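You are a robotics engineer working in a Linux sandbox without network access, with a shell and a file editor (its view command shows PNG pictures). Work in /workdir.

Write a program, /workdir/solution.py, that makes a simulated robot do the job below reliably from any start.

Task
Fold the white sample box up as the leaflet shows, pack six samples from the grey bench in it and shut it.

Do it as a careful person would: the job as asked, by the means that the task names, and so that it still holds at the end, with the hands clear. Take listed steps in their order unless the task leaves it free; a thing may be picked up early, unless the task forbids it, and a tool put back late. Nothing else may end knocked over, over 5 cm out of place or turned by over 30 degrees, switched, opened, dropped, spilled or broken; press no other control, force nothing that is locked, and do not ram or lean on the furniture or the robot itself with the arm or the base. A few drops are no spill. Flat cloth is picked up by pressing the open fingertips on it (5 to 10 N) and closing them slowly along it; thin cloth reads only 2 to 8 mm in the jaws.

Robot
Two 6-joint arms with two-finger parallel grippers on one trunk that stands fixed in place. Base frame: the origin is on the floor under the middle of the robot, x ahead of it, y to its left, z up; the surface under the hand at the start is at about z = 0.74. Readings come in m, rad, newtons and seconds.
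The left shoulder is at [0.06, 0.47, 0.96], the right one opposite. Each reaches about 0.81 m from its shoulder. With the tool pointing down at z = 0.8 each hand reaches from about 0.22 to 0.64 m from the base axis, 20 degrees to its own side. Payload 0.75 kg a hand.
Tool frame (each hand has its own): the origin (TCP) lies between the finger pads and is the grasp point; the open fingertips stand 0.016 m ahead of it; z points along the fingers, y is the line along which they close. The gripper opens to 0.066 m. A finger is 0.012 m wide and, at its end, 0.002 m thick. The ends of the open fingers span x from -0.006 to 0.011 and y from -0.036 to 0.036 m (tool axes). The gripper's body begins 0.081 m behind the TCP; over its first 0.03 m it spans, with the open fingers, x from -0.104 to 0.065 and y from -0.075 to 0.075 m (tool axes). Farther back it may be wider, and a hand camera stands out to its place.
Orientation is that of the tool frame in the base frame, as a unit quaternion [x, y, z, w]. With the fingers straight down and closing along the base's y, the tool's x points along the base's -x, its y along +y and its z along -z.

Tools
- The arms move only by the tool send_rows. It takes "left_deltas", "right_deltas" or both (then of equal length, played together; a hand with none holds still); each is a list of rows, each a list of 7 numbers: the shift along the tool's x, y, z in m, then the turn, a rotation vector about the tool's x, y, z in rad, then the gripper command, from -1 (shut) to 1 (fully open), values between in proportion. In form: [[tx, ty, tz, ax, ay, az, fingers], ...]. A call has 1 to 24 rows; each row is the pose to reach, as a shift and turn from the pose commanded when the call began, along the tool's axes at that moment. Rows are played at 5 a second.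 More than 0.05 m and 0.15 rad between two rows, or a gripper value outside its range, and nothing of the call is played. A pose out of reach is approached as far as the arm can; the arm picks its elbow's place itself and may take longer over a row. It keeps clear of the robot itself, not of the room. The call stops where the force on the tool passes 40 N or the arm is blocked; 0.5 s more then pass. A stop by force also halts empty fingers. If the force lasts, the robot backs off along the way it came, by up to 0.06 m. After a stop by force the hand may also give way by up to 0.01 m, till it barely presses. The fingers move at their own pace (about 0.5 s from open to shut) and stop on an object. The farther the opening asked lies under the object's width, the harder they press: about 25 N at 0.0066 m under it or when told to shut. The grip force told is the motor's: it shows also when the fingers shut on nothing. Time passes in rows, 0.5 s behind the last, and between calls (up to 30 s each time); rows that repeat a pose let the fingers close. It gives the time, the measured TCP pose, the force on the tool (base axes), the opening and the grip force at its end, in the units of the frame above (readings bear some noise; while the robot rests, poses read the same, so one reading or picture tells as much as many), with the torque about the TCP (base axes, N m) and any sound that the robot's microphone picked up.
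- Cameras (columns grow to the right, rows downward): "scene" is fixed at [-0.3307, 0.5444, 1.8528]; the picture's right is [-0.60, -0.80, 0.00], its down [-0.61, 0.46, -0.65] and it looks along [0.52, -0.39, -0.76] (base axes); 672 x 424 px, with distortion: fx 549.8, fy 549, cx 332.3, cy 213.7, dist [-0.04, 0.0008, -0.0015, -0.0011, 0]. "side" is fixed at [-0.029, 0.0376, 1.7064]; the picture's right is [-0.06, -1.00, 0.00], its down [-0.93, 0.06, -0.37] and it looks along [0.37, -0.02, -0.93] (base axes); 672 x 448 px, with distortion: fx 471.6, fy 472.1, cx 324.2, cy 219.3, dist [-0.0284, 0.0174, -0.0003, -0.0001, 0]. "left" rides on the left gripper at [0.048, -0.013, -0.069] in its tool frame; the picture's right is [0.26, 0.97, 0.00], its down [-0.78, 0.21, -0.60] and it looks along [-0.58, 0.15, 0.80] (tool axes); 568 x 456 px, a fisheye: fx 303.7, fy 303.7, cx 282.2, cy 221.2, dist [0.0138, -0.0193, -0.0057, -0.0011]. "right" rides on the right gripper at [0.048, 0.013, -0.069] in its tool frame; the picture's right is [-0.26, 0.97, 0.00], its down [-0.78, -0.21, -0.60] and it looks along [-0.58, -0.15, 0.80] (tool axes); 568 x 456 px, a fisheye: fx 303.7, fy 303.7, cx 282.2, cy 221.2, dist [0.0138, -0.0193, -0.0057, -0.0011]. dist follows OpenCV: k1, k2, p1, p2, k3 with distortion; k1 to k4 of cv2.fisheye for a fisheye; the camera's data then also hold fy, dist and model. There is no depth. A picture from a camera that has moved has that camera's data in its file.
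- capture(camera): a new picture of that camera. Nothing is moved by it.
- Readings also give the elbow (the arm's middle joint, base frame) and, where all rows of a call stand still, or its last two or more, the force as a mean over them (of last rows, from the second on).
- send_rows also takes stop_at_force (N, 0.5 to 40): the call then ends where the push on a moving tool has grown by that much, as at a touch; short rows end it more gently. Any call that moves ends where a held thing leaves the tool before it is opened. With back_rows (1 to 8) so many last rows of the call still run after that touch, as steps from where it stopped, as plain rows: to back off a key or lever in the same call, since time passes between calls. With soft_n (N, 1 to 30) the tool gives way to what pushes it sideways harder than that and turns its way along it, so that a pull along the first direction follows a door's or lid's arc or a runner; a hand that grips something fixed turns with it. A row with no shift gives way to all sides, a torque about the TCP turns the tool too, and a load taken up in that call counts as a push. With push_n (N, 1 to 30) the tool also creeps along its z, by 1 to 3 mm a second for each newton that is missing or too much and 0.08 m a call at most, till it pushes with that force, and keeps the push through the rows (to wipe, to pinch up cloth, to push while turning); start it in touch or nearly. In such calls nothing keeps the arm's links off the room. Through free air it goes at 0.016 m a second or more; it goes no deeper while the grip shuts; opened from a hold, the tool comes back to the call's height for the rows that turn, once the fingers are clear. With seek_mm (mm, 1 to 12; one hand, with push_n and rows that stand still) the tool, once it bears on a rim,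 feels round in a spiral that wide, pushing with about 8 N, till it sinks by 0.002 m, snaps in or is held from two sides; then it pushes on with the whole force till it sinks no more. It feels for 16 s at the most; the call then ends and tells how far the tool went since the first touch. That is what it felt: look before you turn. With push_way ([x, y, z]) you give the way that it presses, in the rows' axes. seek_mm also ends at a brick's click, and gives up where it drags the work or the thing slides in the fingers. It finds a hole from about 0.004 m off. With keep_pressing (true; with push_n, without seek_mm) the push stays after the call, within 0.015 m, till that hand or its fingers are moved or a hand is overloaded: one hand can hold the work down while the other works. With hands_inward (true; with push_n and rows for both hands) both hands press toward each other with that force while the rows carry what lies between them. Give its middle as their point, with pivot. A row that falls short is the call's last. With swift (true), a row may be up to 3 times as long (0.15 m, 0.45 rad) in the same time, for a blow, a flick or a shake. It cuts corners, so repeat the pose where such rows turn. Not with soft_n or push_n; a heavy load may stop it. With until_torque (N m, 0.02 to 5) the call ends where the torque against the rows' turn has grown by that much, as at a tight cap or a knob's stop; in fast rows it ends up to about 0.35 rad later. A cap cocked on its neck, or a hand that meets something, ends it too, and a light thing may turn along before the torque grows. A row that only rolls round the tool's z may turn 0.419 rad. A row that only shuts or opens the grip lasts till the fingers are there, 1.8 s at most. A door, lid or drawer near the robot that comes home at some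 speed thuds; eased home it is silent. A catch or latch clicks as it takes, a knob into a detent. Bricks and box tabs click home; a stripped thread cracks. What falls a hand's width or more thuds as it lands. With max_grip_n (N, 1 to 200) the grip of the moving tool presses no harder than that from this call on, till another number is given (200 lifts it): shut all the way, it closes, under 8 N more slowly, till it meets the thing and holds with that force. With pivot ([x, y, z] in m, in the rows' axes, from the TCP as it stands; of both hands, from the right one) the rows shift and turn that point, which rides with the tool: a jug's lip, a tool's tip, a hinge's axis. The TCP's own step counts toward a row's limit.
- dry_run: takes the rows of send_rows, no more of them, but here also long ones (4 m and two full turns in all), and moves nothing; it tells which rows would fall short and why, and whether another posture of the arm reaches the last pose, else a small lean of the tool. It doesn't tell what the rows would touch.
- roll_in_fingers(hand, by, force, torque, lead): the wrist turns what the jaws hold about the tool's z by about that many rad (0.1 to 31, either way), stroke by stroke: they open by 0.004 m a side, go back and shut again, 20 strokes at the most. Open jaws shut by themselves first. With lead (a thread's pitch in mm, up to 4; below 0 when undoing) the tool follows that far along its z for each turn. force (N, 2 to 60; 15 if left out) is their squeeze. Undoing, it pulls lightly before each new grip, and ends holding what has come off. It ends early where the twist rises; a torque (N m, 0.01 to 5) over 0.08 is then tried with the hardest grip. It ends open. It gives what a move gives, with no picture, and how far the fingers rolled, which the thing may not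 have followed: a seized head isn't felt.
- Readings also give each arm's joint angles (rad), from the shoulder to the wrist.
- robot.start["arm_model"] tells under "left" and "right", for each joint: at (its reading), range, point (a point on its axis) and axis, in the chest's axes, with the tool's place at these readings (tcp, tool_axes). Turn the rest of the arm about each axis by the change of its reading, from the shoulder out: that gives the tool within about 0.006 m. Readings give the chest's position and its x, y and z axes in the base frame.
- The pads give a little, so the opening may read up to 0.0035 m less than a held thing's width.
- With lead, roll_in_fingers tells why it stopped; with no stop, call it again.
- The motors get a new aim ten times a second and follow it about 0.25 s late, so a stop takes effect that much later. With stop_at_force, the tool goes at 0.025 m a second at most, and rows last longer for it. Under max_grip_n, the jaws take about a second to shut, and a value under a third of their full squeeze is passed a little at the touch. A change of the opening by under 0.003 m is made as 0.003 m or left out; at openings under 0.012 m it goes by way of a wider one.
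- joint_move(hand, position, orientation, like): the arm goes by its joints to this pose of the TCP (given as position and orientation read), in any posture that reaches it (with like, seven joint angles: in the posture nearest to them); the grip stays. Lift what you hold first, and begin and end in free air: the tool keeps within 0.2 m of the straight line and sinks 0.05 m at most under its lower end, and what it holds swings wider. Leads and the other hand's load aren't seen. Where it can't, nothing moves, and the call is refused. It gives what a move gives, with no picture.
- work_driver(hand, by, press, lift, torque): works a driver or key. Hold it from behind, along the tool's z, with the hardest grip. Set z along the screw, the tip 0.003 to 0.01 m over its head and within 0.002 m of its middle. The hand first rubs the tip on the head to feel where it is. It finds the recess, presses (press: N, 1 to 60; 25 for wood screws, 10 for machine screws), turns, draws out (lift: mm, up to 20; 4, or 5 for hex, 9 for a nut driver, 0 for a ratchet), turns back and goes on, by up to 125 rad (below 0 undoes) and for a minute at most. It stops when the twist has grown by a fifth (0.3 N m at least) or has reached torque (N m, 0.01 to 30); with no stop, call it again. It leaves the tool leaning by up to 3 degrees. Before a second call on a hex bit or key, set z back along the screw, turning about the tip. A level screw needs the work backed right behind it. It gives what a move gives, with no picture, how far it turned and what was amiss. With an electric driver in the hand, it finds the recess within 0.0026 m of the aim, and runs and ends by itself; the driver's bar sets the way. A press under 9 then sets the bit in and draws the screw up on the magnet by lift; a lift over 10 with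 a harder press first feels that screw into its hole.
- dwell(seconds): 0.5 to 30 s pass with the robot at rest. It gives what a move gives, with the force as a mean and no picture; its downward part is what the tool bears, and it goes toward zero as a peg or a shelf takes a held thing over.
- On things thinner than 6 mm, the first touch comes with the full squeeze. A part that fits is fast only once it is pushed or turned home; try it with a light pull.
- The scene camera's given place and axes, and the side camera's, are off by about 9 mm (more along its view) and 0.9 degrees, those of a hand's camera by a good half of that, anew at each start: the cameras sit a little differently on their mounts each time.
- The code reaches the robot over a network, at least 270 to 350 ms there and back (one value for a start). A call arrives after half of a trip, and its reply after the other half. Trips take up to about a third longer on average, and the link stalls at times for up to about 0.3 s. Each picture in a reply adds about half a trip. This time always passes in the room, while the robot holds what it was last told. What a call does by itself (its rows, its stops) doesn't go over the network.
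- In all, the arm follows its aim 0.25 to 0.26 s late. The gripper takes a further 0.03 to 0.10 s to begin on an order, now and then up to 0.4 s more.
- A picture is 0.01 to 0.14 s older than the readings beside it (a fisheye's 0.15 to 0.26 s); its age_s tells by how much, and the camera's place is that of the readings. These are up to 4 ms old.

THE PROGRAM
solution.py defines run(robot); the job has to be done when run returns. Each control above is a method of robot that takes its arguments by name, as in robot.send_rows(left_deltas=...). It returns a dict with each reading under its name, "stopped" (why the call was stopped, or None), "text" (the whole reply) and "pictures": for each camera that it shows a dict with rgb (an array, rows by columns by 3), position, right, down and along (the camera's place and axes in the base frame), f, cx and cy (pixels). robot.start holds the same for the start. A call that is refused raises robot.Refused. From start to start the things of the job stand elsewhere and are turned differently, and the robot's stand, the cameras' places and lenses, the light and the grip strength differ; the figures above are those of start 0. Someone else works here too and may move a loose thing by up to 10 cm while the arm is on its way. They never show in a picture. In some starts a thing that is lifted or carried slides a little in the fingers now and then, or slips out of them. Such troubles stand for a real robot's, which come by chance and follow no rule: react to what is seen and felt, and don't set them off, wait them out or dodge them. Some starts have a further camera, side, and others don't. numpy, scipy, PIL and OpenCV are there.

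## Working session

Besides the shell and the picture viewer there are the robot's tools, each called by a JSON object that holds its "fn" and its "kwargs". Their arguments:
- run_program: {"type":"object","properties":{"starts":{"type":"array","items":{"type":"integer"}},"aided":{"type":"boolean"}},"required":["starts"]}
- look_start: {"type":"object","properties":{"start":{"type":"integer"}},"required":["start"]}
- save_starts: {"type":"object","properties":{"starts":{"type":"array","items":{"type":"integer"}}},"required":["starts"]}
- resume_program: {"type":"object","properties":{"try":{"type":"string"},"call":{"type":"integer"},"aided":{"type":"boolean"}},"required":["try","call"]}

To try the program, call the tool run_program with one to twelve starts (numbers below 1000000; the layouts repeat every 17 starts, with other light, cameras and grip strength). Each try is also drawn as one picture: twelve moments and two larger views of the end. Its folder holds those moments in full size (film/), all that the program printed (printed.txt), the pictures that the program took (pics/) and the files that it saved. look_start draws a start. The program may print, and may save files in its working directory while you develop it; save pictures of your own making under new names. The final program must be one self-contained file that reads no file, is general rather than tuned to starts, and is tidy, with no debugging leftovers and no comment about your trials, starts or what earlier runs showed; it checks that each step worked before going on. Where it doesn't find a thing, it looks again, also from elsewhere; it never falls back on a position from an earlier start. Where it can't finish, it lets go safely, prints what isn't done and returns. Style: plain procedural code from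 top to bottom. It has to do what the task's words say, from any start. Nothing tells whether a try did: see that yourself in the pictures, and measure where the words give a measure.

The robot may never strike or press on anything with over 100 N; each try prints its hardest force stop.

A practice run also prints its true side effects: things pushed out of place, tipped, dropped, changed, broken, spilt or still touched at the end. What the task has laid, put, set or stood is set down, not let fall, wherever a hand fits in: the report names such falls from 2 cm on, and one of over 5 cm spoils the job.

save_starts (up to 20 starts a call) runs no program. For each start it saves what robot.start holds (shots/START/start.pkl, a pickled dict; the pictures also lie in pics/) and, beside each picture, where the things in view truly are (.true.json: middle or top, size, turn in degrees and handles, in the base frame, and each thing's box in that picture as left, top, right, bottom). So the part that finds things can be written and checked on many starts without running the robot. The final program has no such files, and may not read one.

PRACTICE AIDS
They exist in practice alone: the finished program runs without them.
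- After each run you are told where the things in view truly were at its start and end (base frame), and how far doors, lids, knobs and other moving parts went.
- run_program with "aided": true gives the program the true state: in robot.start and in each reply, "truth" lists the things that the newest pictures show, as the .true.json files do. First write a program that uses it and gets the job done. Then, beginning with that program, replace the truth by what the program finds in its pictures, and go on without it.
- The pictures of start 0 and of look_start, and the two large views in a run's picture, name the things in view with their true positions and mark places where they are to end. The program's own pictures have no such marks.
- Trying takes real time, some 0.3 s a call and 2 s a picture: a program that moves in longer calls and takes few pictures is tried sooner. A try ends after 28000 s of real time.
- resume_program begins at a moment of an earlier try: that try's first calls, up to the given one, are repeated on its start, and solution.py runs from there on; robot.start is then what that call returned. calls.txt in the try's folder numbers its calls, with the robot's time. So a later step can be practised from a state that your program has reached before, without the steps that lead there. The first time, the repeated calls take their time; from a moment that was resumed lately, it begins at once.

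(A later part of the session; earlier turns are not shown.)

```bash
cd /workdir; cat src/a_geom.py src/b_see.py
```

```text
"""Fold the sample box as its leaflet shows, pack the six samples in it and shut it."""
import re

import cv2
import numpy as np
from scipy import ndimage
from scipy.spatial.transform import Rotation

HANDS = ("left", "right")
BENCH = 0.74
CARD = 0.003
MM = 0.001
X, Y, Z = np.eye(3)
S = {}


class Stuck(Exception):
    """A step that could not be finished."""


# ---------------------------------------------------------------- frames

def turn(axis, degrees):
    return Rotation.from_rotvec(np.radians(degrees) * np.asarray(axis, float)).as_matrix()


def frame(R=np.eye(3), p=(0, 0, 0)):
    T = np.eye(4)
    T[:3, :3], T[:3, 3] = R, p
    return T


def inv(T):
    return frame(T[:3, :3].T, -T[:3, :3].T @ T[:3, 3])


def put(T, points):
    return np.asarray(points, float) @ T[:3, :3].T + T[:3, 3]


def unit(v):
    return np.asarray(v, float) / (np.linalg.norm(v, axis=-1, keepdims=True) + 1e-12)


def spin(v):
    return cv2.Rodrigues(np.array(v, float))[0]


def rotvec(R):
    return Rotation.from_matrix(R).as_rotvec()


def small(e):
    """The frame of a rotation vector and a shift."""
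    return frame(spin(e[:3]), e[3:])


def about(point, axis, degrees):
    R = turn(axis, degrees)
    return frame(R, point - R @ point)


def shifted(T, by):
    return frame(T[:3, :3], T[:3, 3] + by)


def blend(A, B, t):
    return frame(A[:3, :3] @ spin(t * rotvec(A[:3, :3].T @ B[:3, :3])), A[:3, 3] * (1 - t) + B[:3, 3] * t)


def twists(T):
    """The six motions of a frame about and along its own axes, as columns (turn, speed at the origin)."""
    axes = T[:3, :3].T
    return np.r_[np.c_[axes, np.cross(T[:3, 3], axes)], np.c_[0 * axes, axes]].T


# ---------------------------------------------------------------- arms

SIGN = {"left": np.array([-1, 1, 1, -1, 1, -1.0]), "right": np.ones(6)}
SHOULDER = {"left": np.array([0.06, 0.47, 0.96]), "right": np.array([0.06, -0.47, 0.96])}
LOW = np.array([-3.05, -1.81, 0.2, -3.05, -1.83, -3.05])
HIGH = np.array([3.05, 1.22, 3.1, 3.05, 2.19, 3.05])
FLANGE = frame([[0, 0, 1], [0, 1, 0], [-1, 0, 0]], [0.1998, 0, 0])
AXES = (Z, Y, Y, X, Y, X)
LINKS = (np.eye(4), frame(turn(Y, -90), [0.06, 0, 0.3]), frame(p=[0.3, 0, 0]), np.eye(4), np.eye(4), FLANGE)
GIVE = np.array([0.012, 0.0038, 0.0044, 0.03, 0.02, 0.05])
TIP = np.array([0.0035, 0, 0.016])
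JAW = 0.066


def chain(hand, q, errors=np.zeros(42)):
    """The frames before each joint and that of the tool; each carries six small errors."""
    T, frames = frame(p=SHOULDER[hand]), []
    for j, angle in enumerate(q * SIGN[hand]):
        T = T @ small(errors[6 * j:6 * j + 6])
        frames.append(T)
        T = T @ frame(spin(AXES[j] * angle)) @ LINKS[j]
    return frames + [T @ small(errors[36:42])]


def joints_for(hand, T, like=None):
    """Joint angles for a tool pose (the nearest stretch if out of reach); the wrist is turned as in `like`."""
    R = T[:3, :3] @ FLANGE[:3, :3].T
    w = T[:3, 3] - R[:, 0] * FLANGE[0, 3] - SHOULDER[hand]
    upper, crook = np.hypot(0.06, 0.3), np.arctan2(0.06, 0.3)
    d = np.clip(np.linalg.norm(w), 0.02, upper + 0.29999)
    waist = np.arctan2(w[1], w[0])
    lift = np.arctan2(np.hypot(w[0], w[1]), w[2]) - np.arccos((upper ** 2 + d * d - 0.09) / (2 * upper * d)) - crook
    elbow = np.pi - np.arccos((upper ** 2 + 0.09 - d * d) / (0.6 * upper)) + crook
    M = (spin(Z * waist) @ spin(Y * (lift + elbow - np.pi / 2))).T @ R
    roll, pitch, twist = np.arctan2(M[1, 0], -M[2, 0]), np.arccos(np.clip(M[0, 0], -1, 1)), np.arctan2(M[0, 1], M[0, 2])
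    q = np.array([waist, lift, elbow, roll, pitch, twist]) * SIGN[hand]
    flipped = q - np.pi * np.sign(q) * [0, 0, 0, 1, 0, 1] - 2 * q * [0, 0, 0, 0, 1, 0]
    return q if like is None or abs(q - like).sum() <= abs(flipped - like).sum() else flipped


def slack(q):
    """How far the joints are from their nearest limit, in rad."""
    return min((q - LOW).min(), (HIGH - q).min())


# balls (x, y, z, radius) that cover one finger and the rest of a hand, in the tool frame
FINGER_BALLS = np.array([(3.5 * (back < 30) + way * min(17, 2 + 0.2 * back), 0.8 + min(0.27 * back, 17), 16 - back, min(4.5 + 0.22 * back, 17))
                         for back in (2, 7, 13, 20, 28, 38, 50, 64, 78) for way in (-1, 0, 1)]) * MM
HAND_BALLS = np.array([(0, y, -90, 25) for y in (-56, -28, 0, 28, 56)] +
                      [(50, 0, -74, 22), (-45, 0, -105, 22), (-85, 0, -105, 27), (0, 0, -135, 40), (0, 0, -185, 40)]) * MM


def arm_balls(hand, q, opening):
    """Balls that cover an arm, in the base frame."""
    frames = chain(hand, q, S["x"][SLOT[hand]])
    finger = FINGER_BALLS + [0, opening / 2, 0, 0]
    balls = np.vstack([finger, finger * [1, -1, 1, 1], HAND_BALLS])
    links = np.vstack([np.linspace(frames[a][:3, 3], frames[b][:3, 3], 7) for a, b in ((1, 2), (2, 4))])
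    return np.r_[np.c_[put(frames[-1], balls[:, :3]), balls[:, 3]], np.c_[links, np.full(len(links), 0.042)]]


# ---------------------------------------------------------------- the box (mm, as it lies flat)

def mirrored(points):
    return [(-x, y) for x, y in points[::-1]]


def symmetric(points):
    return points + mirrored(points)


SIDE = [(96.5, -78.5), (141.4, -78.5), (141.4, 78.5), (96.5, 78.5)]
FRONT_EAR = [(99.5, -135.6), (130.1, -135.6), (139.5, -117.1), (139.5, -78.5), (99.5, -78.5)]
BACK_EAR = [(99.5, 78.5), (139.4, 78.5), (139.4, 111), (129.3, 130.8), (99.5, 130.8)]
WING = [(92.5, 133.9), (100.3, 136.7), (109.4, 143.6), (118.4, 155.4), (128.7, 174.6), (128.7, 258.4), (92.5, 272.5)]
# name: parent, a point of the crease, its axis, the outline
PANELS = {
    "base": (None, (0, 0), Z, symmetric([(96.5, -81.5), (96.5, 81.5)])),
    "left side": ("base", (-96.5, 0), Y, mirrored(SIDE)),
    "right side": ("base", (96.5, 0), -Y, SIDE),
    "left front ear": ("left side", (0, -78.5), -X, mirrored(FRONT_EAR)),
    "right front ear": ("right side", (0, -78.5), -X, FRONT_EAR),
    "left back ear": ("left side", (0, 78.5), X, mirrored(BACK_EAR)),
    "right back ear": ("right side", (0, 78.5), X, BACK_EAR),
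    "front wall": ("base", (0, -81.5), -X, symmetric([(97.5, -126.5), (97.5, -81.5)])),
    "wall top": ("front wall", (0, -126.5), -X, symmetric([(94, -133.5), (94, -126.5)])),
    "inner wall": ("wall top", (0, -133.5), -X, symmetric([(90.8, -175.5), (93.6, -133.5)])),
    "back wall": ("base", (0, 81.5), X, symmetric([(96.5, 81.5), (96.5, 126.5)])),
    "lid": ("back wall", (0, 126.5), X, symmetric([(92.5, 126.5), (92.5, 279.5)])),
    "left lid wing": ("lid", (-92.5, 0), Y, mirrored(WING)),
    "right lid wing": ("lid", (92.5, 0), -Y, WING),
    "lid flap": ("lid", (0, 279.5), X, symmetric([(87, 279.5), (75.4, 315.6)])),
}
NAMES = list(PANELS)
FOLDS = NAMES[1:]


def crease(name):
    """A point of the crease and its axis, in the flat blank."""
    _, (x, y), axis, _ = PANELS[name]
    return np.array([x * MM, y * MM, CARD / 2]), axis


def panel_frames(base, angles):
    """Where each panel has carried the flat blank's frame; angles in degrees by name."""
    frames = {"base": base}
    for name in FOLDS:
        frames[name] = frames[PANELS[name][0]] @ about(*crease(name), angles[name])
    return frames


def hangs_on(name, fold):
    return name is not None and (name == fold or hangs_on(PANELS[name][0], fold))


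def rim_points():
    """Points along every panel's outline: panel, place, outward normal, and whether they lie on a crease."""
    rows = []
    for index, name in enumerate(NAMES):
        corners = np.array(PANELS[name][3]) * MM
        creases = [crease(n) for n in FOLDS if name in (n, PANELS[n][0])]
        for a, b in zip(corners, np.roll(corners, -1, 0)):
            length = np.linalg.norm(b - a)
            way = (b - a) / length
            for s in np.linspace(0.0025, length - 0.0025, int(length / 0.005)) if length > 0.008 else []:
                p = np.r_[a + way * s, CARD / 2]
                joined = any(np.linalg.norm(np.cross(p - c, axis)) < 1e-4 for c, axis in creases)
                if name == "inner wall" and p[1] < -0.175:
                    if min(abs(abs(p[0]) - 0.0345), abs(abs(p[0]) - 0.0705)) < 0.003:
                        continue
                    p[1] -= CARD * (0.0345 < abs(p[0]) < 0.0705)
                rows.append([index, *p, way[1], -way[0], 0, joined])
    rows = np.array(rows)
    return rows[:, 0].astype(int), rows[:, 1:4], rows[:, 4:7], rows[:, 7] > 0


RIM_PANEL, RIM_PLACE, RIM_NORMAL, RIM_CREASE = rim_points()
CARRIES = np.array([[hangs_on(name, fold) for fold in FOLDS] for name in NAMES])


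def first_hit(frames, eye, ways, skip=None):
    """For rays from the eye: the distance to the first panel met (inf if none) and its index."""
    best, which = np.full(len(ways), np.inf), np.full(len(ways), -1)
    for index, name in enumerate(NAMES):
        T = frames[name]
        o, d = put(inv(T), eye), ways @ T[:3, :3]
        t = (CARD / 2 - o[2]) / (d[:, 2] + 1e-12)
        at = o[:2] + t[:, None] * d[:, :2]
        corners = np.array(PANELS[name][3]) * MM
        edges = np.roll(corners, -1, 0) - corners
        inside = ((at[:, None, 1] - corners[:, 1]) * edges[:, 0] >= (at[:, None, 0] - corners[:, 0]) * edges[:, 1]).all(1)
        nearer = inside & (t > 0) & (t < best) & (skip != index)
        best[nearer], which[nearer] = t[nearer], index
    return best, which


# ---------------------------------------------------------------- cameras

def given_pose(pic):
    axes = np.array([pic["right"], pic["down"], pic["along"]]).T
    return frame(Rotation.from_matrix(axes).as_matrix(), pic["position"])


def project(pic, eye, points):
    """Pixels of base-frame points; NaN outside the lens's field."""
    c, k = put(inv(eye), points), pic["dist"]
    r = np.hypot(c[..., 0], c[..., 1]) + 1e-12
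    angle = np.arctan2(r, c[..., 2])
    if pic["model"] == "fisheye":
        scale = np.where(angle < 1.03, angle * np.polyval([k[3], k[2], k[1], k[0], 1], angle ** 2) / r, np.nan)
        x, y = c[..., 0] * scale, c[..., 1] * scale
    else:
        depth = np.where(angle < 0.95, c[..., 2], np.nan)
        a, b = c[..., 0] / depth, c[..., 1] / depth
        r2 = a * a + b * b
        scale = np.polyval([k[4], k[1], k[0], 1], r2)
        x = a * scale + 2 * k[2] * a * b + k[3] * (r2 + 2 * a * a)
        y = b * scale + k[2] * (r2 + 2 * b * b) + 2 * k[3] * a * b
    return np.stack([pic["f"] * x + pic["cx"], pic["fy"] * y + pic["cy"]], -1)


def pixel_slopes(pic, eye, points):
    """Pixels of points, and their change per metre along each base axis."""
    pixels = project(pic, eye, points)
    return pixels, np.stack([project(pic, eye, points + 1e-5 * a) - pixels for a in np.eye(3)], -1) / 1e-5


def sample(image, pixels):
    return ndimage.map_coordinates(image, np.nan_to_num(pixels[..., ::-1], nan=-9).T, order=1, cval=np.nan).T


# ---------------------------------------------------------------- one estimate of arms, cameras and box

SLOT = {"left": slice(0, 48), "right": slice(48, 96), "scene": slice(96, 102), "side": slice(102, 108),
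        "jitter": slice(108, 114), "box": slice(114, 120), "folds": slice(120, 134)}
FINGER_EDGES = np.array([[[8.7, 0.1, 16], [13.6, 10.5, -8.2]], [[-1.7, 0, 16], [6.6, 0.1, 16]],
                         [[-19.9, 5.3, -37.2], [-1.7, 0, 16]]]) * MM
FAINT = 0.045
SPAN = {name: (-75, 125) for name in FOLDS if "ear" in name}


def begin_estimate():
    arm = np.tile(np.r_[np.full(3, 0.006), np.full(3, 0.0012)], (8, 1))
    arm[:6, :3] += 0.04 * np.array(AXES)
    arm[0] += [0.008, 0.008, 0, 0.003, 0.003, 0.003]
    arm[7] = [0.008] * 3 + [0.0035] * 3
    fixed = [0.015] * 3 + [0.01] * 3
    spread = np.r_[arm.ravel(), arm.ravel(), fixed, fixed, np.zeros(6), 1e-4, 1e-4, 0.05, 0.02, 0.02, 1e-4, np.full(14, 0.002)]
    S["x"], S["P"] = np.zeros(len(spread)), np.diag(spread ** 2)


def loosen(index, spread):
    """Let some entries of the estimate have changed by about this much."""
    index = np.atleast_1d(np.arange(len(S["x"]))[index])
    S["P"][index, index] += np.square(spread)


def fold_slot(name):
    return SLOT["folds"].start + FOLDS.index(name)


def box_pose(x=None):
    e = (S["x"] if x is None else x)[SLOT["box"]]
    return frame(spin(Z * e[2]) @ spin([e[0], e[1], 0]), e[3:] + BENCH * Z)


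def fold_angles(x=None):
    return dict(zip(FOLDS, np.degrees((S["x"] if x is None else x)[SLOT["folds"]])))


def true_tool(hand, q):
    return chain(hand, q, S["x"][SLOT[hand]])[-1]


def eye_of(pic, x):
    """The camera's true pose, and how each entry of the estimate moves it."""
    name, motion = pic["camera"], np.zeros((6, len(x)))
    e = x[SLOT[name]]
    if name in HANDS:
        frames = chain(name, pic["joints"], e)
        frames.append(frames[-1] @ S["mount"][name] @ small(e[42:]))
    else:
        frames = [given_pose(pic) @ small(e)]
    motion[:, SLOT[name]] = np.hstack([twists(T) for T in frames])
    motion[:, SLOT["jitter"]] = twists(frames[-1])
    return frames[-1] @ small(x[SLOT["jitter"]]), motion


def prepare(name, pic):
    pic = dict(pic, camera=name, grey=cv2.GaussianBlur(pic["rgb"].min(2).astype(np.float32), (0, 0), 0.7))
    pic["white"] = np.percentile(pic["grey"], 98)
    if name in HANDS:
        pic["joints"] = joints_for(name, given_pose(pic) @ inv(S["mount"][name]), S["q"][name])
        pic["width"] = S["reply"][name + "_width"]
    pic["balls"] = np.vstack([arm_balls(hand, S["q"][hand], S["reply"][hand + "_width"]) for hand in HANDS])
    return pic


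def hidden(pic, eye, points):
    """Which points the robot's own arms hide from the eye."""
    centres, radii = pic["balls"][:, :3] - eye, pic["balls"][:, 3]
    outside = np.linalg.norm(centres, axis=1) > radii + 0.012
    centres, radii, sight = centres[outside], radii[outside], points - eye
    along = np.clip(unit(sight) @ centres.T, 0, np.linalg.norm(sight, axis=1)[:, None])
    return ((centres ** 2).sum(1) - 2 * along * (unit(sight) @ centres.T) + along ** 2 < radii ** 2).any(1)


def box_edges(pic, x):
    """Where white card ends in the picture, as the estimate x has it: against the bench, or at a brown cut face.

    Gives pixels, normals, their slopes by x, the panels, and the width of those that are thin lines on white."""
    eye, eye_motion = eye_of(pic, x)
    frames, origin = panel_frames(box_pose(x), fold_angles(x)), eye[:3, 3]
    T = np.array([frames[name] for name in NAMES])[RIM_PANEL]
    middle = np.einsum("nij,nj->ni", T[:, :3, :3], RIM_PLACE) + T[:, :3, 3]
    outward, face, sight = np.einsum("nij,nj->ni", T[:, :3, :3], RIM_NORMAL), T[:, :3, 2], middle - origin
    face = face * -np.sign((face * sight).sum(1))[:, None]
    across = unit(np.cross(sight, np.cross(outward, face)))
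    across *= np.sign((across * outward).sum(1))[:, None]
    distance = np.linalg.norm(sight, axis=1)
    pixel = distance / pic["f"]
    cut = np.maximum(0, -CARD * (face * across).sum(1)) * ~RIM_CREASE
    points = middle + np.where(RIM_CREASE[:, None], across, face) * CARD / 2
    inner, outer = (np.isfinite(first_hit(frames, origin, unit(points + across * by[:, None] - origin))[0])
                    for by in (-np.maximum(2.5 * pixel, 0.002), cut + 3 * pixel))
    line = inner & outer & (cut > 0.9 * pixel) & (cut < 3.5 * pixel)
    backward = outer & ~inner & (cut > 0)
    keep = line | backward | inner & (~outer | (cut >= 3.5 * pixel))
    keep &= first_hit(frames, origin, unit(sight), RIM_PANEL)[0] > distance - 0.005 * RIM_CREASE - 0.001
    points = points + across * (cut * (line / 2 + backward))[:, None]
    pixels, slopes = pixel_slopes(pic, eye, points)
    height, width = pic["grey"].shape
    keep &= (pixels > 4).all(1) & (pixels < [width - 5, height - 5]).all(1) & ~hidden(pic, origin, points)
    points, pixels, slopes, panel = points[keep], pixels[keep], slopes[keep], RIM_PANEL[keep]
    along = np.einsum("nij,nj->ni", slopes, np.cross(outward, face)[keep])
    normals = unit(along[:, ::-1] * [1, -1])
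    normals *= (np.sign(np.einsum("ni,nij,nj->n", normals, slopes, across[keep])) * np.where(backward[keep], -1, 1))[:, None]
    pull = np.einsum("ni,nij->nj", normals, slopes)
    wrench = np.c_[np.cross(points, pull), pull]
    J = -wrench @ eye_motion
    J[:, SLOT["box"]] = wrench @ np.c_[twists(frames["base"])[:, :3], twists(np.eye(4))[:, 3:]]
    for j, name in enumerate(FOLDS):
        point, axis = crease(name)
        axis = frames[name][:3, :3] @ axis
        J[:, fold_slot(name)] = wrench @ np.r_[axis, np.cross(put(frames[name], point), axis)] * CARRIES[panel, j]
    return pixels, normals, J, panel, (line * cut / pixel)[keep]


def finger_edges(pic, x):
    """The outline of a hand's own fingertips in its camera."""
    name = pic["camera"]
    eye = S["mount"][name] @ small(x[SLOT[name]][42:])
    points, ways = [], []
    for side in (-1, 1):
        for (a, b), count in zip(FINGER_EDGES if pic["width"] > 0.01 else FINGER_EDGES[:1], (12, 5, 12)):
            for t in np.linspace(0.15, 0.9, count):
                points.append((a + (b - a) * t + Y * pic["width"] / 2) * [1, side, 1])
                ways.append((b - a) * [1, side, 1] * side)
    points = np.array(points)
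    pixels, slopes = pixel_slopes(pic, eye, points)
    normals = unit(np.einsum("nij,nj->ni", slopes, ways)[:, ::-1] * [-1, 1])
    pull = np.einsum("ni,nij->nj", normals, slopes)
    J = np.zeros((len(points), len(x)))
    J[:, SLOT[name].stop - 6:SLOT[name].stop] = -np.c_[np.cross(points, pull), pull] @ twists(eye)
    return pixels, normals, J, np.full(len(points), -1), np.zeros(len(points))


def contrasts(pic, edges, reach):
    """Offsets along the edges' normals, and how much each place there looks like that edge."""
    pixels, normals, _, panel, line = edges
    offsets = np.arange(-reach - 0.5, reach + 0.6, 0.5)

    def level(shift):
        return sample(pic["grey"], pixels[:, None] + (offsets + np.reshape(shift, (-1, 1)))[..., None] * normals[:, None]) / pic["white"]

    inner, outer = level(-2.5), level(2.5)
    fits = np.where(panel[:, None] < 0, (outer < 0.4) & (inner > 1.6 * outer), (inner > 0.3) & (outer < 0.85 * inner))
    step = (level(-1) - level(1)) * fits
    dark = np.minimum(level(-line / 2 - 1.5), level(line / 2 + 1.5)) - level(0)
    return offsets, np.nan_to_num(np.where(line[:, None] > 0, dark, step))


def nearest_edges(pic, edges, reach):
    """For each edge point the offset of its best match within reach, and that match's contrast."""
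    offsets, contrast = contrasts(pic, edges, reach)
    peaks = np.where((contrast >= np.roll(contrast, 1, 1)) & (contrast > np.roll(contrast, -1, 1)), contrast, 0)
    peaks[:, [0, -1]] = 0
    k, i = (peaks * (1 - 0.6 * (offsets / reach) ** 2)).argmax(1).clip(1, len(offsets) - 2), np.arange(len(peaks))
    a, b, c = contrast[i, k - 1], contrast[i, k], contrast[i, k + 1]
    return offsets[k] + np.clip(0.25 * (a - c) / (a - 2 * b + c - 1e-9), -0.5, 0.5), peaks[i, k]


def fit(pic, model, reaches, guess, noise=0.8):
    """Match a model's edges with the picture, from coarse to fine. Gives the new estimate and what matched."""
    prior, P = S["x"].copy(), S["P"].copy()
    jitter = SLOT["jitter"]
    prior[jitter], P[jitter], P[:, jitter] = 0, 0, 0
    P[jitter, jitter] = np.diag(np.square([0.0015] * 3 + [0.0004] * 3))
    x = guess
    for reach in reaches:
        edges = model(pic, x)
        J, panel = edges[2:4]
        if len(J) < 8:
            return dict(x=prior, P=P, panel=panel, good=np.zeros(len(panel), bool))
        miss, contrast = nearest_edges(pic, edges, reach)
        new = x
        for _ in range(4):
            weight = (contrast > FAINT) / (1 + ((miss - J @ (new - x)) / (reach / (2 if new is x else 5))) ** 2) / max(noise, reach / 5) ** 2
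            gain = np.linalg.solve(np.eye(len(x)) + P @ (J.T * weight) @ J, P)
            new = prior + gain @ (J.T @ (weight * (miss + J @ (x - prior))))
        good = (contrast > FAINT) & (abs(miss - J @ (new - x)) < 1.2)
        x = new
    return dict(x=x, P=(gain + gain.T) / 2, panel=panel, good=good)


def best_guess(pic, x, without=(), tries=1500):
    """Among estimates drawn from the uncertainty around x, the one whose edges best lie on the picture's."""
    edges = box_edges(pic, x)
    keep = ~CARRIES[edges[3]][:, [FOLDS.index(name) for name in without]].any(1)
    if keep.sum() < 8:
        return x
    offsets, contrast = contrasts(pic, [part[keep] for part in edges], 60)
    values, vectors = np.linalg.eigh(S["P"])
    draws = np.random.default_rng(0).normal(size=(len(values), tries)) * np.linspace(0, 1.3, tries)
    J, best = edges[2][keep] @ vectors * np.sqrt(values.clip(0)), np.zeros(len(values))
    for scale, blur in ((1, 8), (0.6, 6), (0.35, 4), (0.2, 3), (0.1, 2)):
        near = ndimage.gaussian_filter1d(ndimage.maximum_filter1d(np.clip(contrast / FAINT - 0.7, 0, 2), blur, 1), blur / 2, 1)
        steps = best[:, None] + draws * scale
        at = np.clip(np.round(2 * (J @ steps - offsets[0])), 0, len(offsets) - 1).astype(int)
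        best = steps[:, (np.take_along_axis(near, at, 1).sum(0) - ((np.linalg.pinv(J, 0.01) @ J @ steps) ** 2).sum(0)).argmax()]
    return x + vectors * np.sqrt(values.clip(0)) @ np.linalg.pinv(J, 0.01) @ J @ best


def best_fold(pic, x, name):
    """The estimate x with this fold at the angle, out of all that it can have, that best explains the picture."""
    scores, trials = [], []
    for angle in np.arange(*SPAN.get(name, (-4, 125)), 3):
        trial = x.copy()
        trial[fold_slot(name)] = np.radians(angle)
        miss, contrast = nearest_edges(pic, box_edges(pic, trial), 4)
        scores.append((np.clip(contrast / FAINT - 0.7, 0, 1) * np.exp(-(miss / 3) ** 2) - 0.35).sum() - abs(angle - fold_angles(x)[name]) / 40)
        trials.append(trial)
    return trials[np.argmax(scores)]


def match_box(pic, unsure=()):
    """The estimate brought into line with a picture; the folds named may be at any angle."""
    x = best_guess(pic, S["x"], unsure)
    for name in unsure:
        x = best_fold(pic, x, name)
        S["x"][fold_slot(name)] = x[fold_slot(name)]
        loosen(fold_slot(name), 0.05)
    return fit(pic, box_edges, (8, 5, 3, 3), x)


def accept(result):
    S["x"], S["P"] = result["x"], result["P"]
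```

```bash
cd /workdir; cat src/bb_find.py src/c_move.py
```

```text
# ---------------------------------------------------------------- finding things

CELL = 0.002
GRID = np.stack(np.meshgrid(np.arange(0.05, 0.85, CELL), np.arange(-0.55, 0.75, CELL), indexing="ij"), -1)
SAMPLE = np.array([0.046, 0.056, 0.018])


def from_above(pic, image, height=0.0, coarse=1):
    """An image of this camera laid out on a level plane over the bench; zero where it isn't seen."""
    grid = GRID[::coarse, ::coarse]
    pixels = project(pic, eye_of(pic, S["x"])[0], np.dstack([grid, np.full(grid.shape[:2], BENCH + height)]))
    return cv2.remap(image.astype(np.float32), np.nan_to_num(pixels, nan=-9).astype(np.float32), None, cv2.INTER_LINEAR)


def search_box(pics, yaws):
    """Put the box where its shape covers most white and least grey in these pictures."""
    levels = [from_above(pic, np.interp(pic["grey"] / pic["white"], [0.15, 0.28, 0.5, 0.68], [0, -1, -1, 1]), coarse=3) for pic in pics]
    centre, best = box_pose()[:3, 3], (-np.inf,)
    for yaw in yaws:
        frames, score = panel_frames(frame(turn(Z, yaw), centre), fold_angles()), 0
        for pic, level in zip(pics, levels):
            eye, shape = given_pose(pic)[:3, 3], np.zeros((141, 141), np.float32)
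            for name in NAMES:
                corners = put(frames[name], np.c_[np.array(PANELS[name][3]) * MM, np.zeros(len(PANELS[name][3]))])
                shadow = eye + (corners - eye) * ((BENCH - eye[2]) / np.minimum(corners[:, 2:] - eye[2], -0.02))
                cv2.fillPoly(shape, [np.round((shadow - centre)[:, 1::-1] / (3 * CELL) + 70).astype(np.int32)], 1)
            ring = cv2.dilate(shape, np.ones((9, 9))) - shape
            score = score + cv2.filter2D(level, -1, shape - ring, borderType=cv2.BORDER_CONSTANT)
        score[GRID[::3, ::3, 0] > 0.63] = -np.inf
        cell = np.unravel_index(score.argmax(), score.shape)
        best = max(best, (score[cell], yaw, *GRID[::3, ::3][cell]))
    S["x"][SLOT["box"]] = [0, 0, np.radians(best[1]), best[2], best[3], 0]
    forget_box(0.015, 3)


def forget_box(shift, degrees):
    """The box may have slid and turned by about this much."""
    loosen(SLOT["box"], [0, 0, np.radians(degrees), shift, shift, 0])


def wood_in(pic):
    """How much each pixel looks like wood rather than bench, card or robot, from 0 to 1."""
    colour = cv2.GaussianBlur(pic["rgb"].astype(np.float32), (0, 0), 0.8) + 8
    warmth = np.log(colour[..., 0] / colour[..., 2])
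    lit = (pic["grey"] > 0.25 * pic["white"]) & (warmth < np.percentile(warmth, 70))
    return np.clip((warmth - np.median(warmth[lit]) - 0.2) / 0.2, 0, 1) * np.clip((colour[..., 0] - 26) / 8, 0, 1)


def samples_in(pic):
    """The labelled wooden blocks in a picture, as frames on the bench with x across their short side."""
    wood, area = wood_in(pic), np.s_[50:330, 30:400]
    top, foot = from_above(pic, wood, SAMPLE[2])[area], from_above(pic, wood)[area]
    bright = from_above(pic, pic["grey"], SAMPLE[2])[area]
    pale = np.clip((bright / (cv2.medianBlur(bright.astype(np.uint8), 61) + 10.0) - 0.9) / 0.5, 0, 1).astype(np.float32) * (1 - top)
    offsets = np.moveaxis(np.mgrid[-23:24, -23:24], 0, -1) * CELL
    best, yaws = np.zeros(top.shape), np.zeros(top.shape)
    for yaw in range(0, 360, 5):
        across, along = np.moveaxis(offsets @ turn(Z, yaw)[:2, :2], -1, 0)
        outside = np.maximum(abs(across) - SAMPLE[0] / 2, abs(along) - SAMPLE[1] / 2)
        body, label, ring = (np.float32(mask / mask.sum()) for mask in (
            (outside < 0) & (along < 0.008), (abs(across) < 0.018) & (abs(along - 0.0165) < 0.006), (outside > 0) & (outside < 0.008)))
        score = cv2.filter2D(top, -1, body - 0.3 * label) - 1.3 * cv2.filter2D(np.minimum(top, foot), -1, ring)
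        score *= np.sqrt(np.clip(cv2.filter2D(pale, -1, label - ring) / 0.6, 0, 1))
        yaws[score > best], best = yaw, np.maximum(best, score)
    best[(GRID[area][..., 0] > 0.64) & (GRID[area][..., 1] > -0.12)] = 0
    found = []
    while best.max() > 0.72:
        cell = np.unravel_index(best.argmax(), best.shape)
        found.append(frame(turn(Z, yaws[cell]), [*GRID[area][cell], BENCH]))
        best[np.linalg.norm(GRID[area] - GRID[area][cell], axis=2) < 0.052] = 0
    return found


# ---------------------------------------------------------------- moving

def joint_lags(hand, q):
    """How far each joint sags under the arm's weight, and how far its friction holds it back, in rad."""
    frames = chain(hand, q)
    points = np.array([frames[1][:3, 3], frames[2][:3, 3], frames[4][:3, 3], put(frames[6], [-0.015, 0, -0.1])])
    weights = np.array([4.0, 6.1, 6.9, 6.1])
    load = np.zeros(6)
    for j, first in ((1, 0), (2, 1), (3, 3), (4, 3)):
        load[j] = np.cross(weights[first:] @ (points[first:] - frames[j][:3, 3]), -Z) @ frames[j][:3, :3] @ AXES[j] * SIGN[hand][j]
    return load * [0, 0.0026, 0.0025, 0.012, 0.012, 0], [0.0035, 0.003, 0.004, 0.002, 0.002, 0.005] + abs(load) * [0, 0.0013, 0.0013, 0, 0, 0]


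def note(reply):
    S["reply"] = reply
    for hand in HANDS:
        q = np.delete(reply[hand + "_joint angles"], 2)
        S["q"][hand] = joints_for(hand, frame(chain(hand, q)[-1][:3, :3], reply[hand + "_position"] + S["tcp_fix"][hand] @ chain(hand, q)[-1][:3, :3].T), q)
    return reply


def begin(robot):
    start = robot.start
    S.update(robot=robot, q={}, aim={}, goal={}, drag={}, strain={}, mount={}, tcp_fix={}, opening={}, pins={}, adrift=set(HANDS))
    begin_estimate()
    for hand in HANDS:
        model = start["arm_model"][hand]
        q = np.delete(model["at"], 2)
        T = chain(hand, q)[-1]
        S["mount"][hand] = inv(T) @ given_pose(start["pictures"][hand])
        S["tcp_fix"][hand] = (T[:3, 3] - model["tcp"] - start["chest position"]) @ T[:3, :3]
        S["q"][hand], S["goal"][hand], S["opening"][hand] = q, q, JAW
        S["drag"][hand] = S["strain"][hand] = np.zeros(6)
    S["reply"] = start


def solve(hand, T, like):
    """The joint readings at which the tool truly is at T."""
    q = joints_for(hand, T, like)
    for _ in range(3):
        q = joints_for(hand, T @ inv(true_tool(hand, q)) @ chain(hand, q)[-1], q)
    return q


def where(hand):
    return true_tool(hand, S["q"][hand])


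def meant(hand):
    return true_tool(hand, S["goal"][hand])


def told(hand, q):
    """The pose to command for joint angles q."""
    return chain(hand, q)[-1] @ frame(p=-S["tcp_fix"][hand])


def swing(hand, T):
    """Go to T by the joints, through free air. After this the commanded pose is known exactly."""
    q = solve(hand, T, S["goal"][hand])
    aim = told(hand, q - joint_lags(hand, q)[0])
    S["adrift"].discard(hand)
    note(S["robot"].joint_move(hand=hand, position=aim[:3, 3].tolist(), like=np.insert(q, 2, 0).tolist(),
                               orientation=Rotation.from_matrix(aim[:3, :3]).as_quat().tolist()))
    S["aim"][hand], S["goal"][hand], S["drag"][hand], S["strain"][hand] = aim, q, np.zeros(6), np.zeros(6)


def between(A, B, step=0.025, degrees=6):
    count = int(max(np.linalg.norm(B[:3, 3] - A[:3, 3]) / step, np.degrees(np.linalg.norm(rotvec(A[:3, :3].T @ B[:3, :3]))) / degrees)) + 1
    return [blend(A, B, (k + 1) / count) for k in range(count)]


def row(T, opening=None, force=None, at=None):
    """One row: the tool's true pose, the jaws' opening, and a force that the hand is to exert at a point."""
    return T, opening, np.zeros(6) if force is None else np.r_[np.cross(put(T, TIP) if at is None else at, force), force]


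def command(hand, T, opening, wrench):
    """The pose and grip to command for a row. It leads the joints' sag and friction, and the force asked for."""
    q = solve(hand, T, S["goal"][hand])
    strain = GIVE * SIGN[hand] * [wrench @ twists(F)[:, :3] @ axis for F, axis in zip(chain(hand, q), AXES)]
    S["drag"][hand] = np.clip(S["drag"][hand] + (q + strain - S["goal"][hand] - S["strain"][hand]) / 0.002, -1, 1)
    S["goal"][hand], S["strain"][hand] = q, strain
    S["opening"][hand] = S["opening"][hand] if opening is None else opening
    sag, friction = joint_lags(hand, q)
    return told(hand, q + strain - sag + 0.9 * friction * S["drag"][hand]), np.clip(2 * S["opening"][hand] / JAW - 1, -1, 1)


def play(paths, **options):
    """Play rows, {hand: [row, ...]}, while a hand that pins keeps pressing. False if the robot stopped short."""
    steps, last = [], dict(S["aim"])
    for k in range(max(len(path) for path in paths.values())):
        aims = {hand: command(hand, *path[min(k, len(path) - 1)]) for hand, path in paths.items()}
        parts = max(len(between(last[hand], aim, 0.048, 8.4)) for hand, (aim, _) in aims.items())
        steps += [dict(S["pins"], **{hand: (blend(last[hand], aim, (i + 1) / parts), grip) for hand, (aim, grip) in aims.items()}) for i in range(parts)]
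        last = {hand: aim for hand, (aim, _) in aims.items()}
    while steps:
        now, steps, rows = steps[:24], steps[24:], {}
        for hand in now[0]:
            deltas = [(inv(S["aim"][hand]) @ step[hand][0], step[hand][1]) for step in now]
            rows[hand + "_deltas"] = [[*D[:3, 3].tolist(), *rotvec(D[:3, :3]).tolist(), float(grip)] for D, grip in deltas]
            S["aim"][hand] = now[-1][hand][0]
        reply = note(S["robot"].send_rows(**rows, **options))
        if reply["stopped"] or any("out of reach" in key for key in reply):
            for hand in HANDS if reply["stopped"] else paths:
                S["aim"][hand] = told(hand, S["q"][hand] - joint_lags(hand, S["q"][hand])[0])
                S["adrift"].add(hand)
            if "left the tool" not in str(reply["stopped"]):
                for hand in set(HANDS) - set(S["pins"]):
                    S["goal"][hand], S["strain"][hand] = S["q"][hand], np.zeros(6)
                return False
            steps = now[max(0, int(re.search(r"row (\d+)", reply["text"]).group(1)) - 2):] + steps
    return True


def move(hand, T, opening=None, step=0.025, **options):
    return play({hand: [row(pose, opening) for pose in between(meant(hand), T, step)]}, **options)


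def settle(hand, T, within=0.0008, tries=3):
    """Bring the fingertips to T against the joints' friction."""
    for _ in range(tries):
        if np.linalg.norm(put(where(hand), TIP) - put(T, TIP)) < within:
            break
        q = solve(hand, T, S["goal"][hand])
        miss = q - S["q"][hand]
        sag, friction = joint_lags(hand, q)
        lead = joints_for(hand, S["aim"][hand] @ frame(p=S["tcp_fix"][hand]), q) - S["q"][hand] + sag
        way = np.sign(miss) * (abs(miss) > 0.0008)
        lead = np.where(way == 0, lead, way * np.maximum(lead * way, 0.8 * friction))
        aim = told(hand, q - sag + lead)
        delta = inv(S["aim"][hand]) @ aim
        row = np.r_[delta[:3, 3], rotvec(delta[:3, :3]), np.clip(2 * S["opening"][hand] / JAW - 1, -1, 1)].tolist()
        S["aim"][hand], S["goal"][hand], S["drag"][hand] = aim, q, np.clip(lead / friction, -1, 1)
        note(S["robot"].send_rows(**{hand + "_deltas": [row, row]}))


def picture(name):
    return prepare(name, S["robot"].capture(camera=name)["pictures"][name])


def pose_at(point, along, closing):
    """The tool pose with the middle of its fingertips at a point, its fingers and its jaws in these directions."""
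    z = unit(along)
    y = unit(np.asarray(closing, float) - z * np.dot(closing, z))
    R = np.array([np.cross(y, z), y, z]).T
    return frame(R, point - R @ TIP)


def view_pose(hand, target, distance, along, closing):
    """The tool pose whose camera has the target a little above the middle of its picture."""
    R = pose_at(target, along, closing)[:3, :3]
    return frame(R, target - R @ (S["mount"][hand][:3, 3] + distance * unit(S["mount"][hand][:3, :3] @ [0, -0.25, 1])))


def finger_at(point, along, closing, opening):
    """The tool pose with the inner edge of one fingertip at a point; the other finger lies toward `closing`."""
    T = pose_at(point, along, closing)
    return shifted(T, T[:3, 1] * opening / 2)


def flipped(T, stalk):
    """The same grip, turned so that the side with the long camera stalk faces that way."""
    if T[:3, 0] @ stalk <= 0:
        return T
    return pose_at(put(T, TIP), T[:3, 2], -T[:3, 1])


def travel(hand, T, opening=None, height=0.09):
    """Up, across by the joints with the fingertips at least this high, and down to T."""
    start = meant(hand)
    up, over = (shifted(P, Z * max(0, BENCH + height - put(P, TIP)[2])) for P in (start, T))
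    a, b = solve(hand, up, S["goal"][hand]), solve(hand, over, None)
    across = [true_tool(hand, q) for q in np.linspace(a, b, 13)]
    count = max(len(between(P, Q, 0.04 / 12, 7.5 / 12)) for P, Q in zip(across, across[1:]))
    across = [true_tool(hand, q) for q in np.linspace(a, b, count + 1)[1:]]
    across = [shifted(P, Z * max(0, BENCH + height - put(P, TIP)[2])) for P in across]
    rows = [row(P) for P in between(start, up, 0.02)]
    if hand in S["adrift"] and play({hand: rows}):
        swing(hand, up)
        rows = []
    if not play({hand: rows + [row(P, opening) for P in across + between(over, T, 0.02)]}):
        raise Stuck(f"the {hand} hand was stopped on its way")
```

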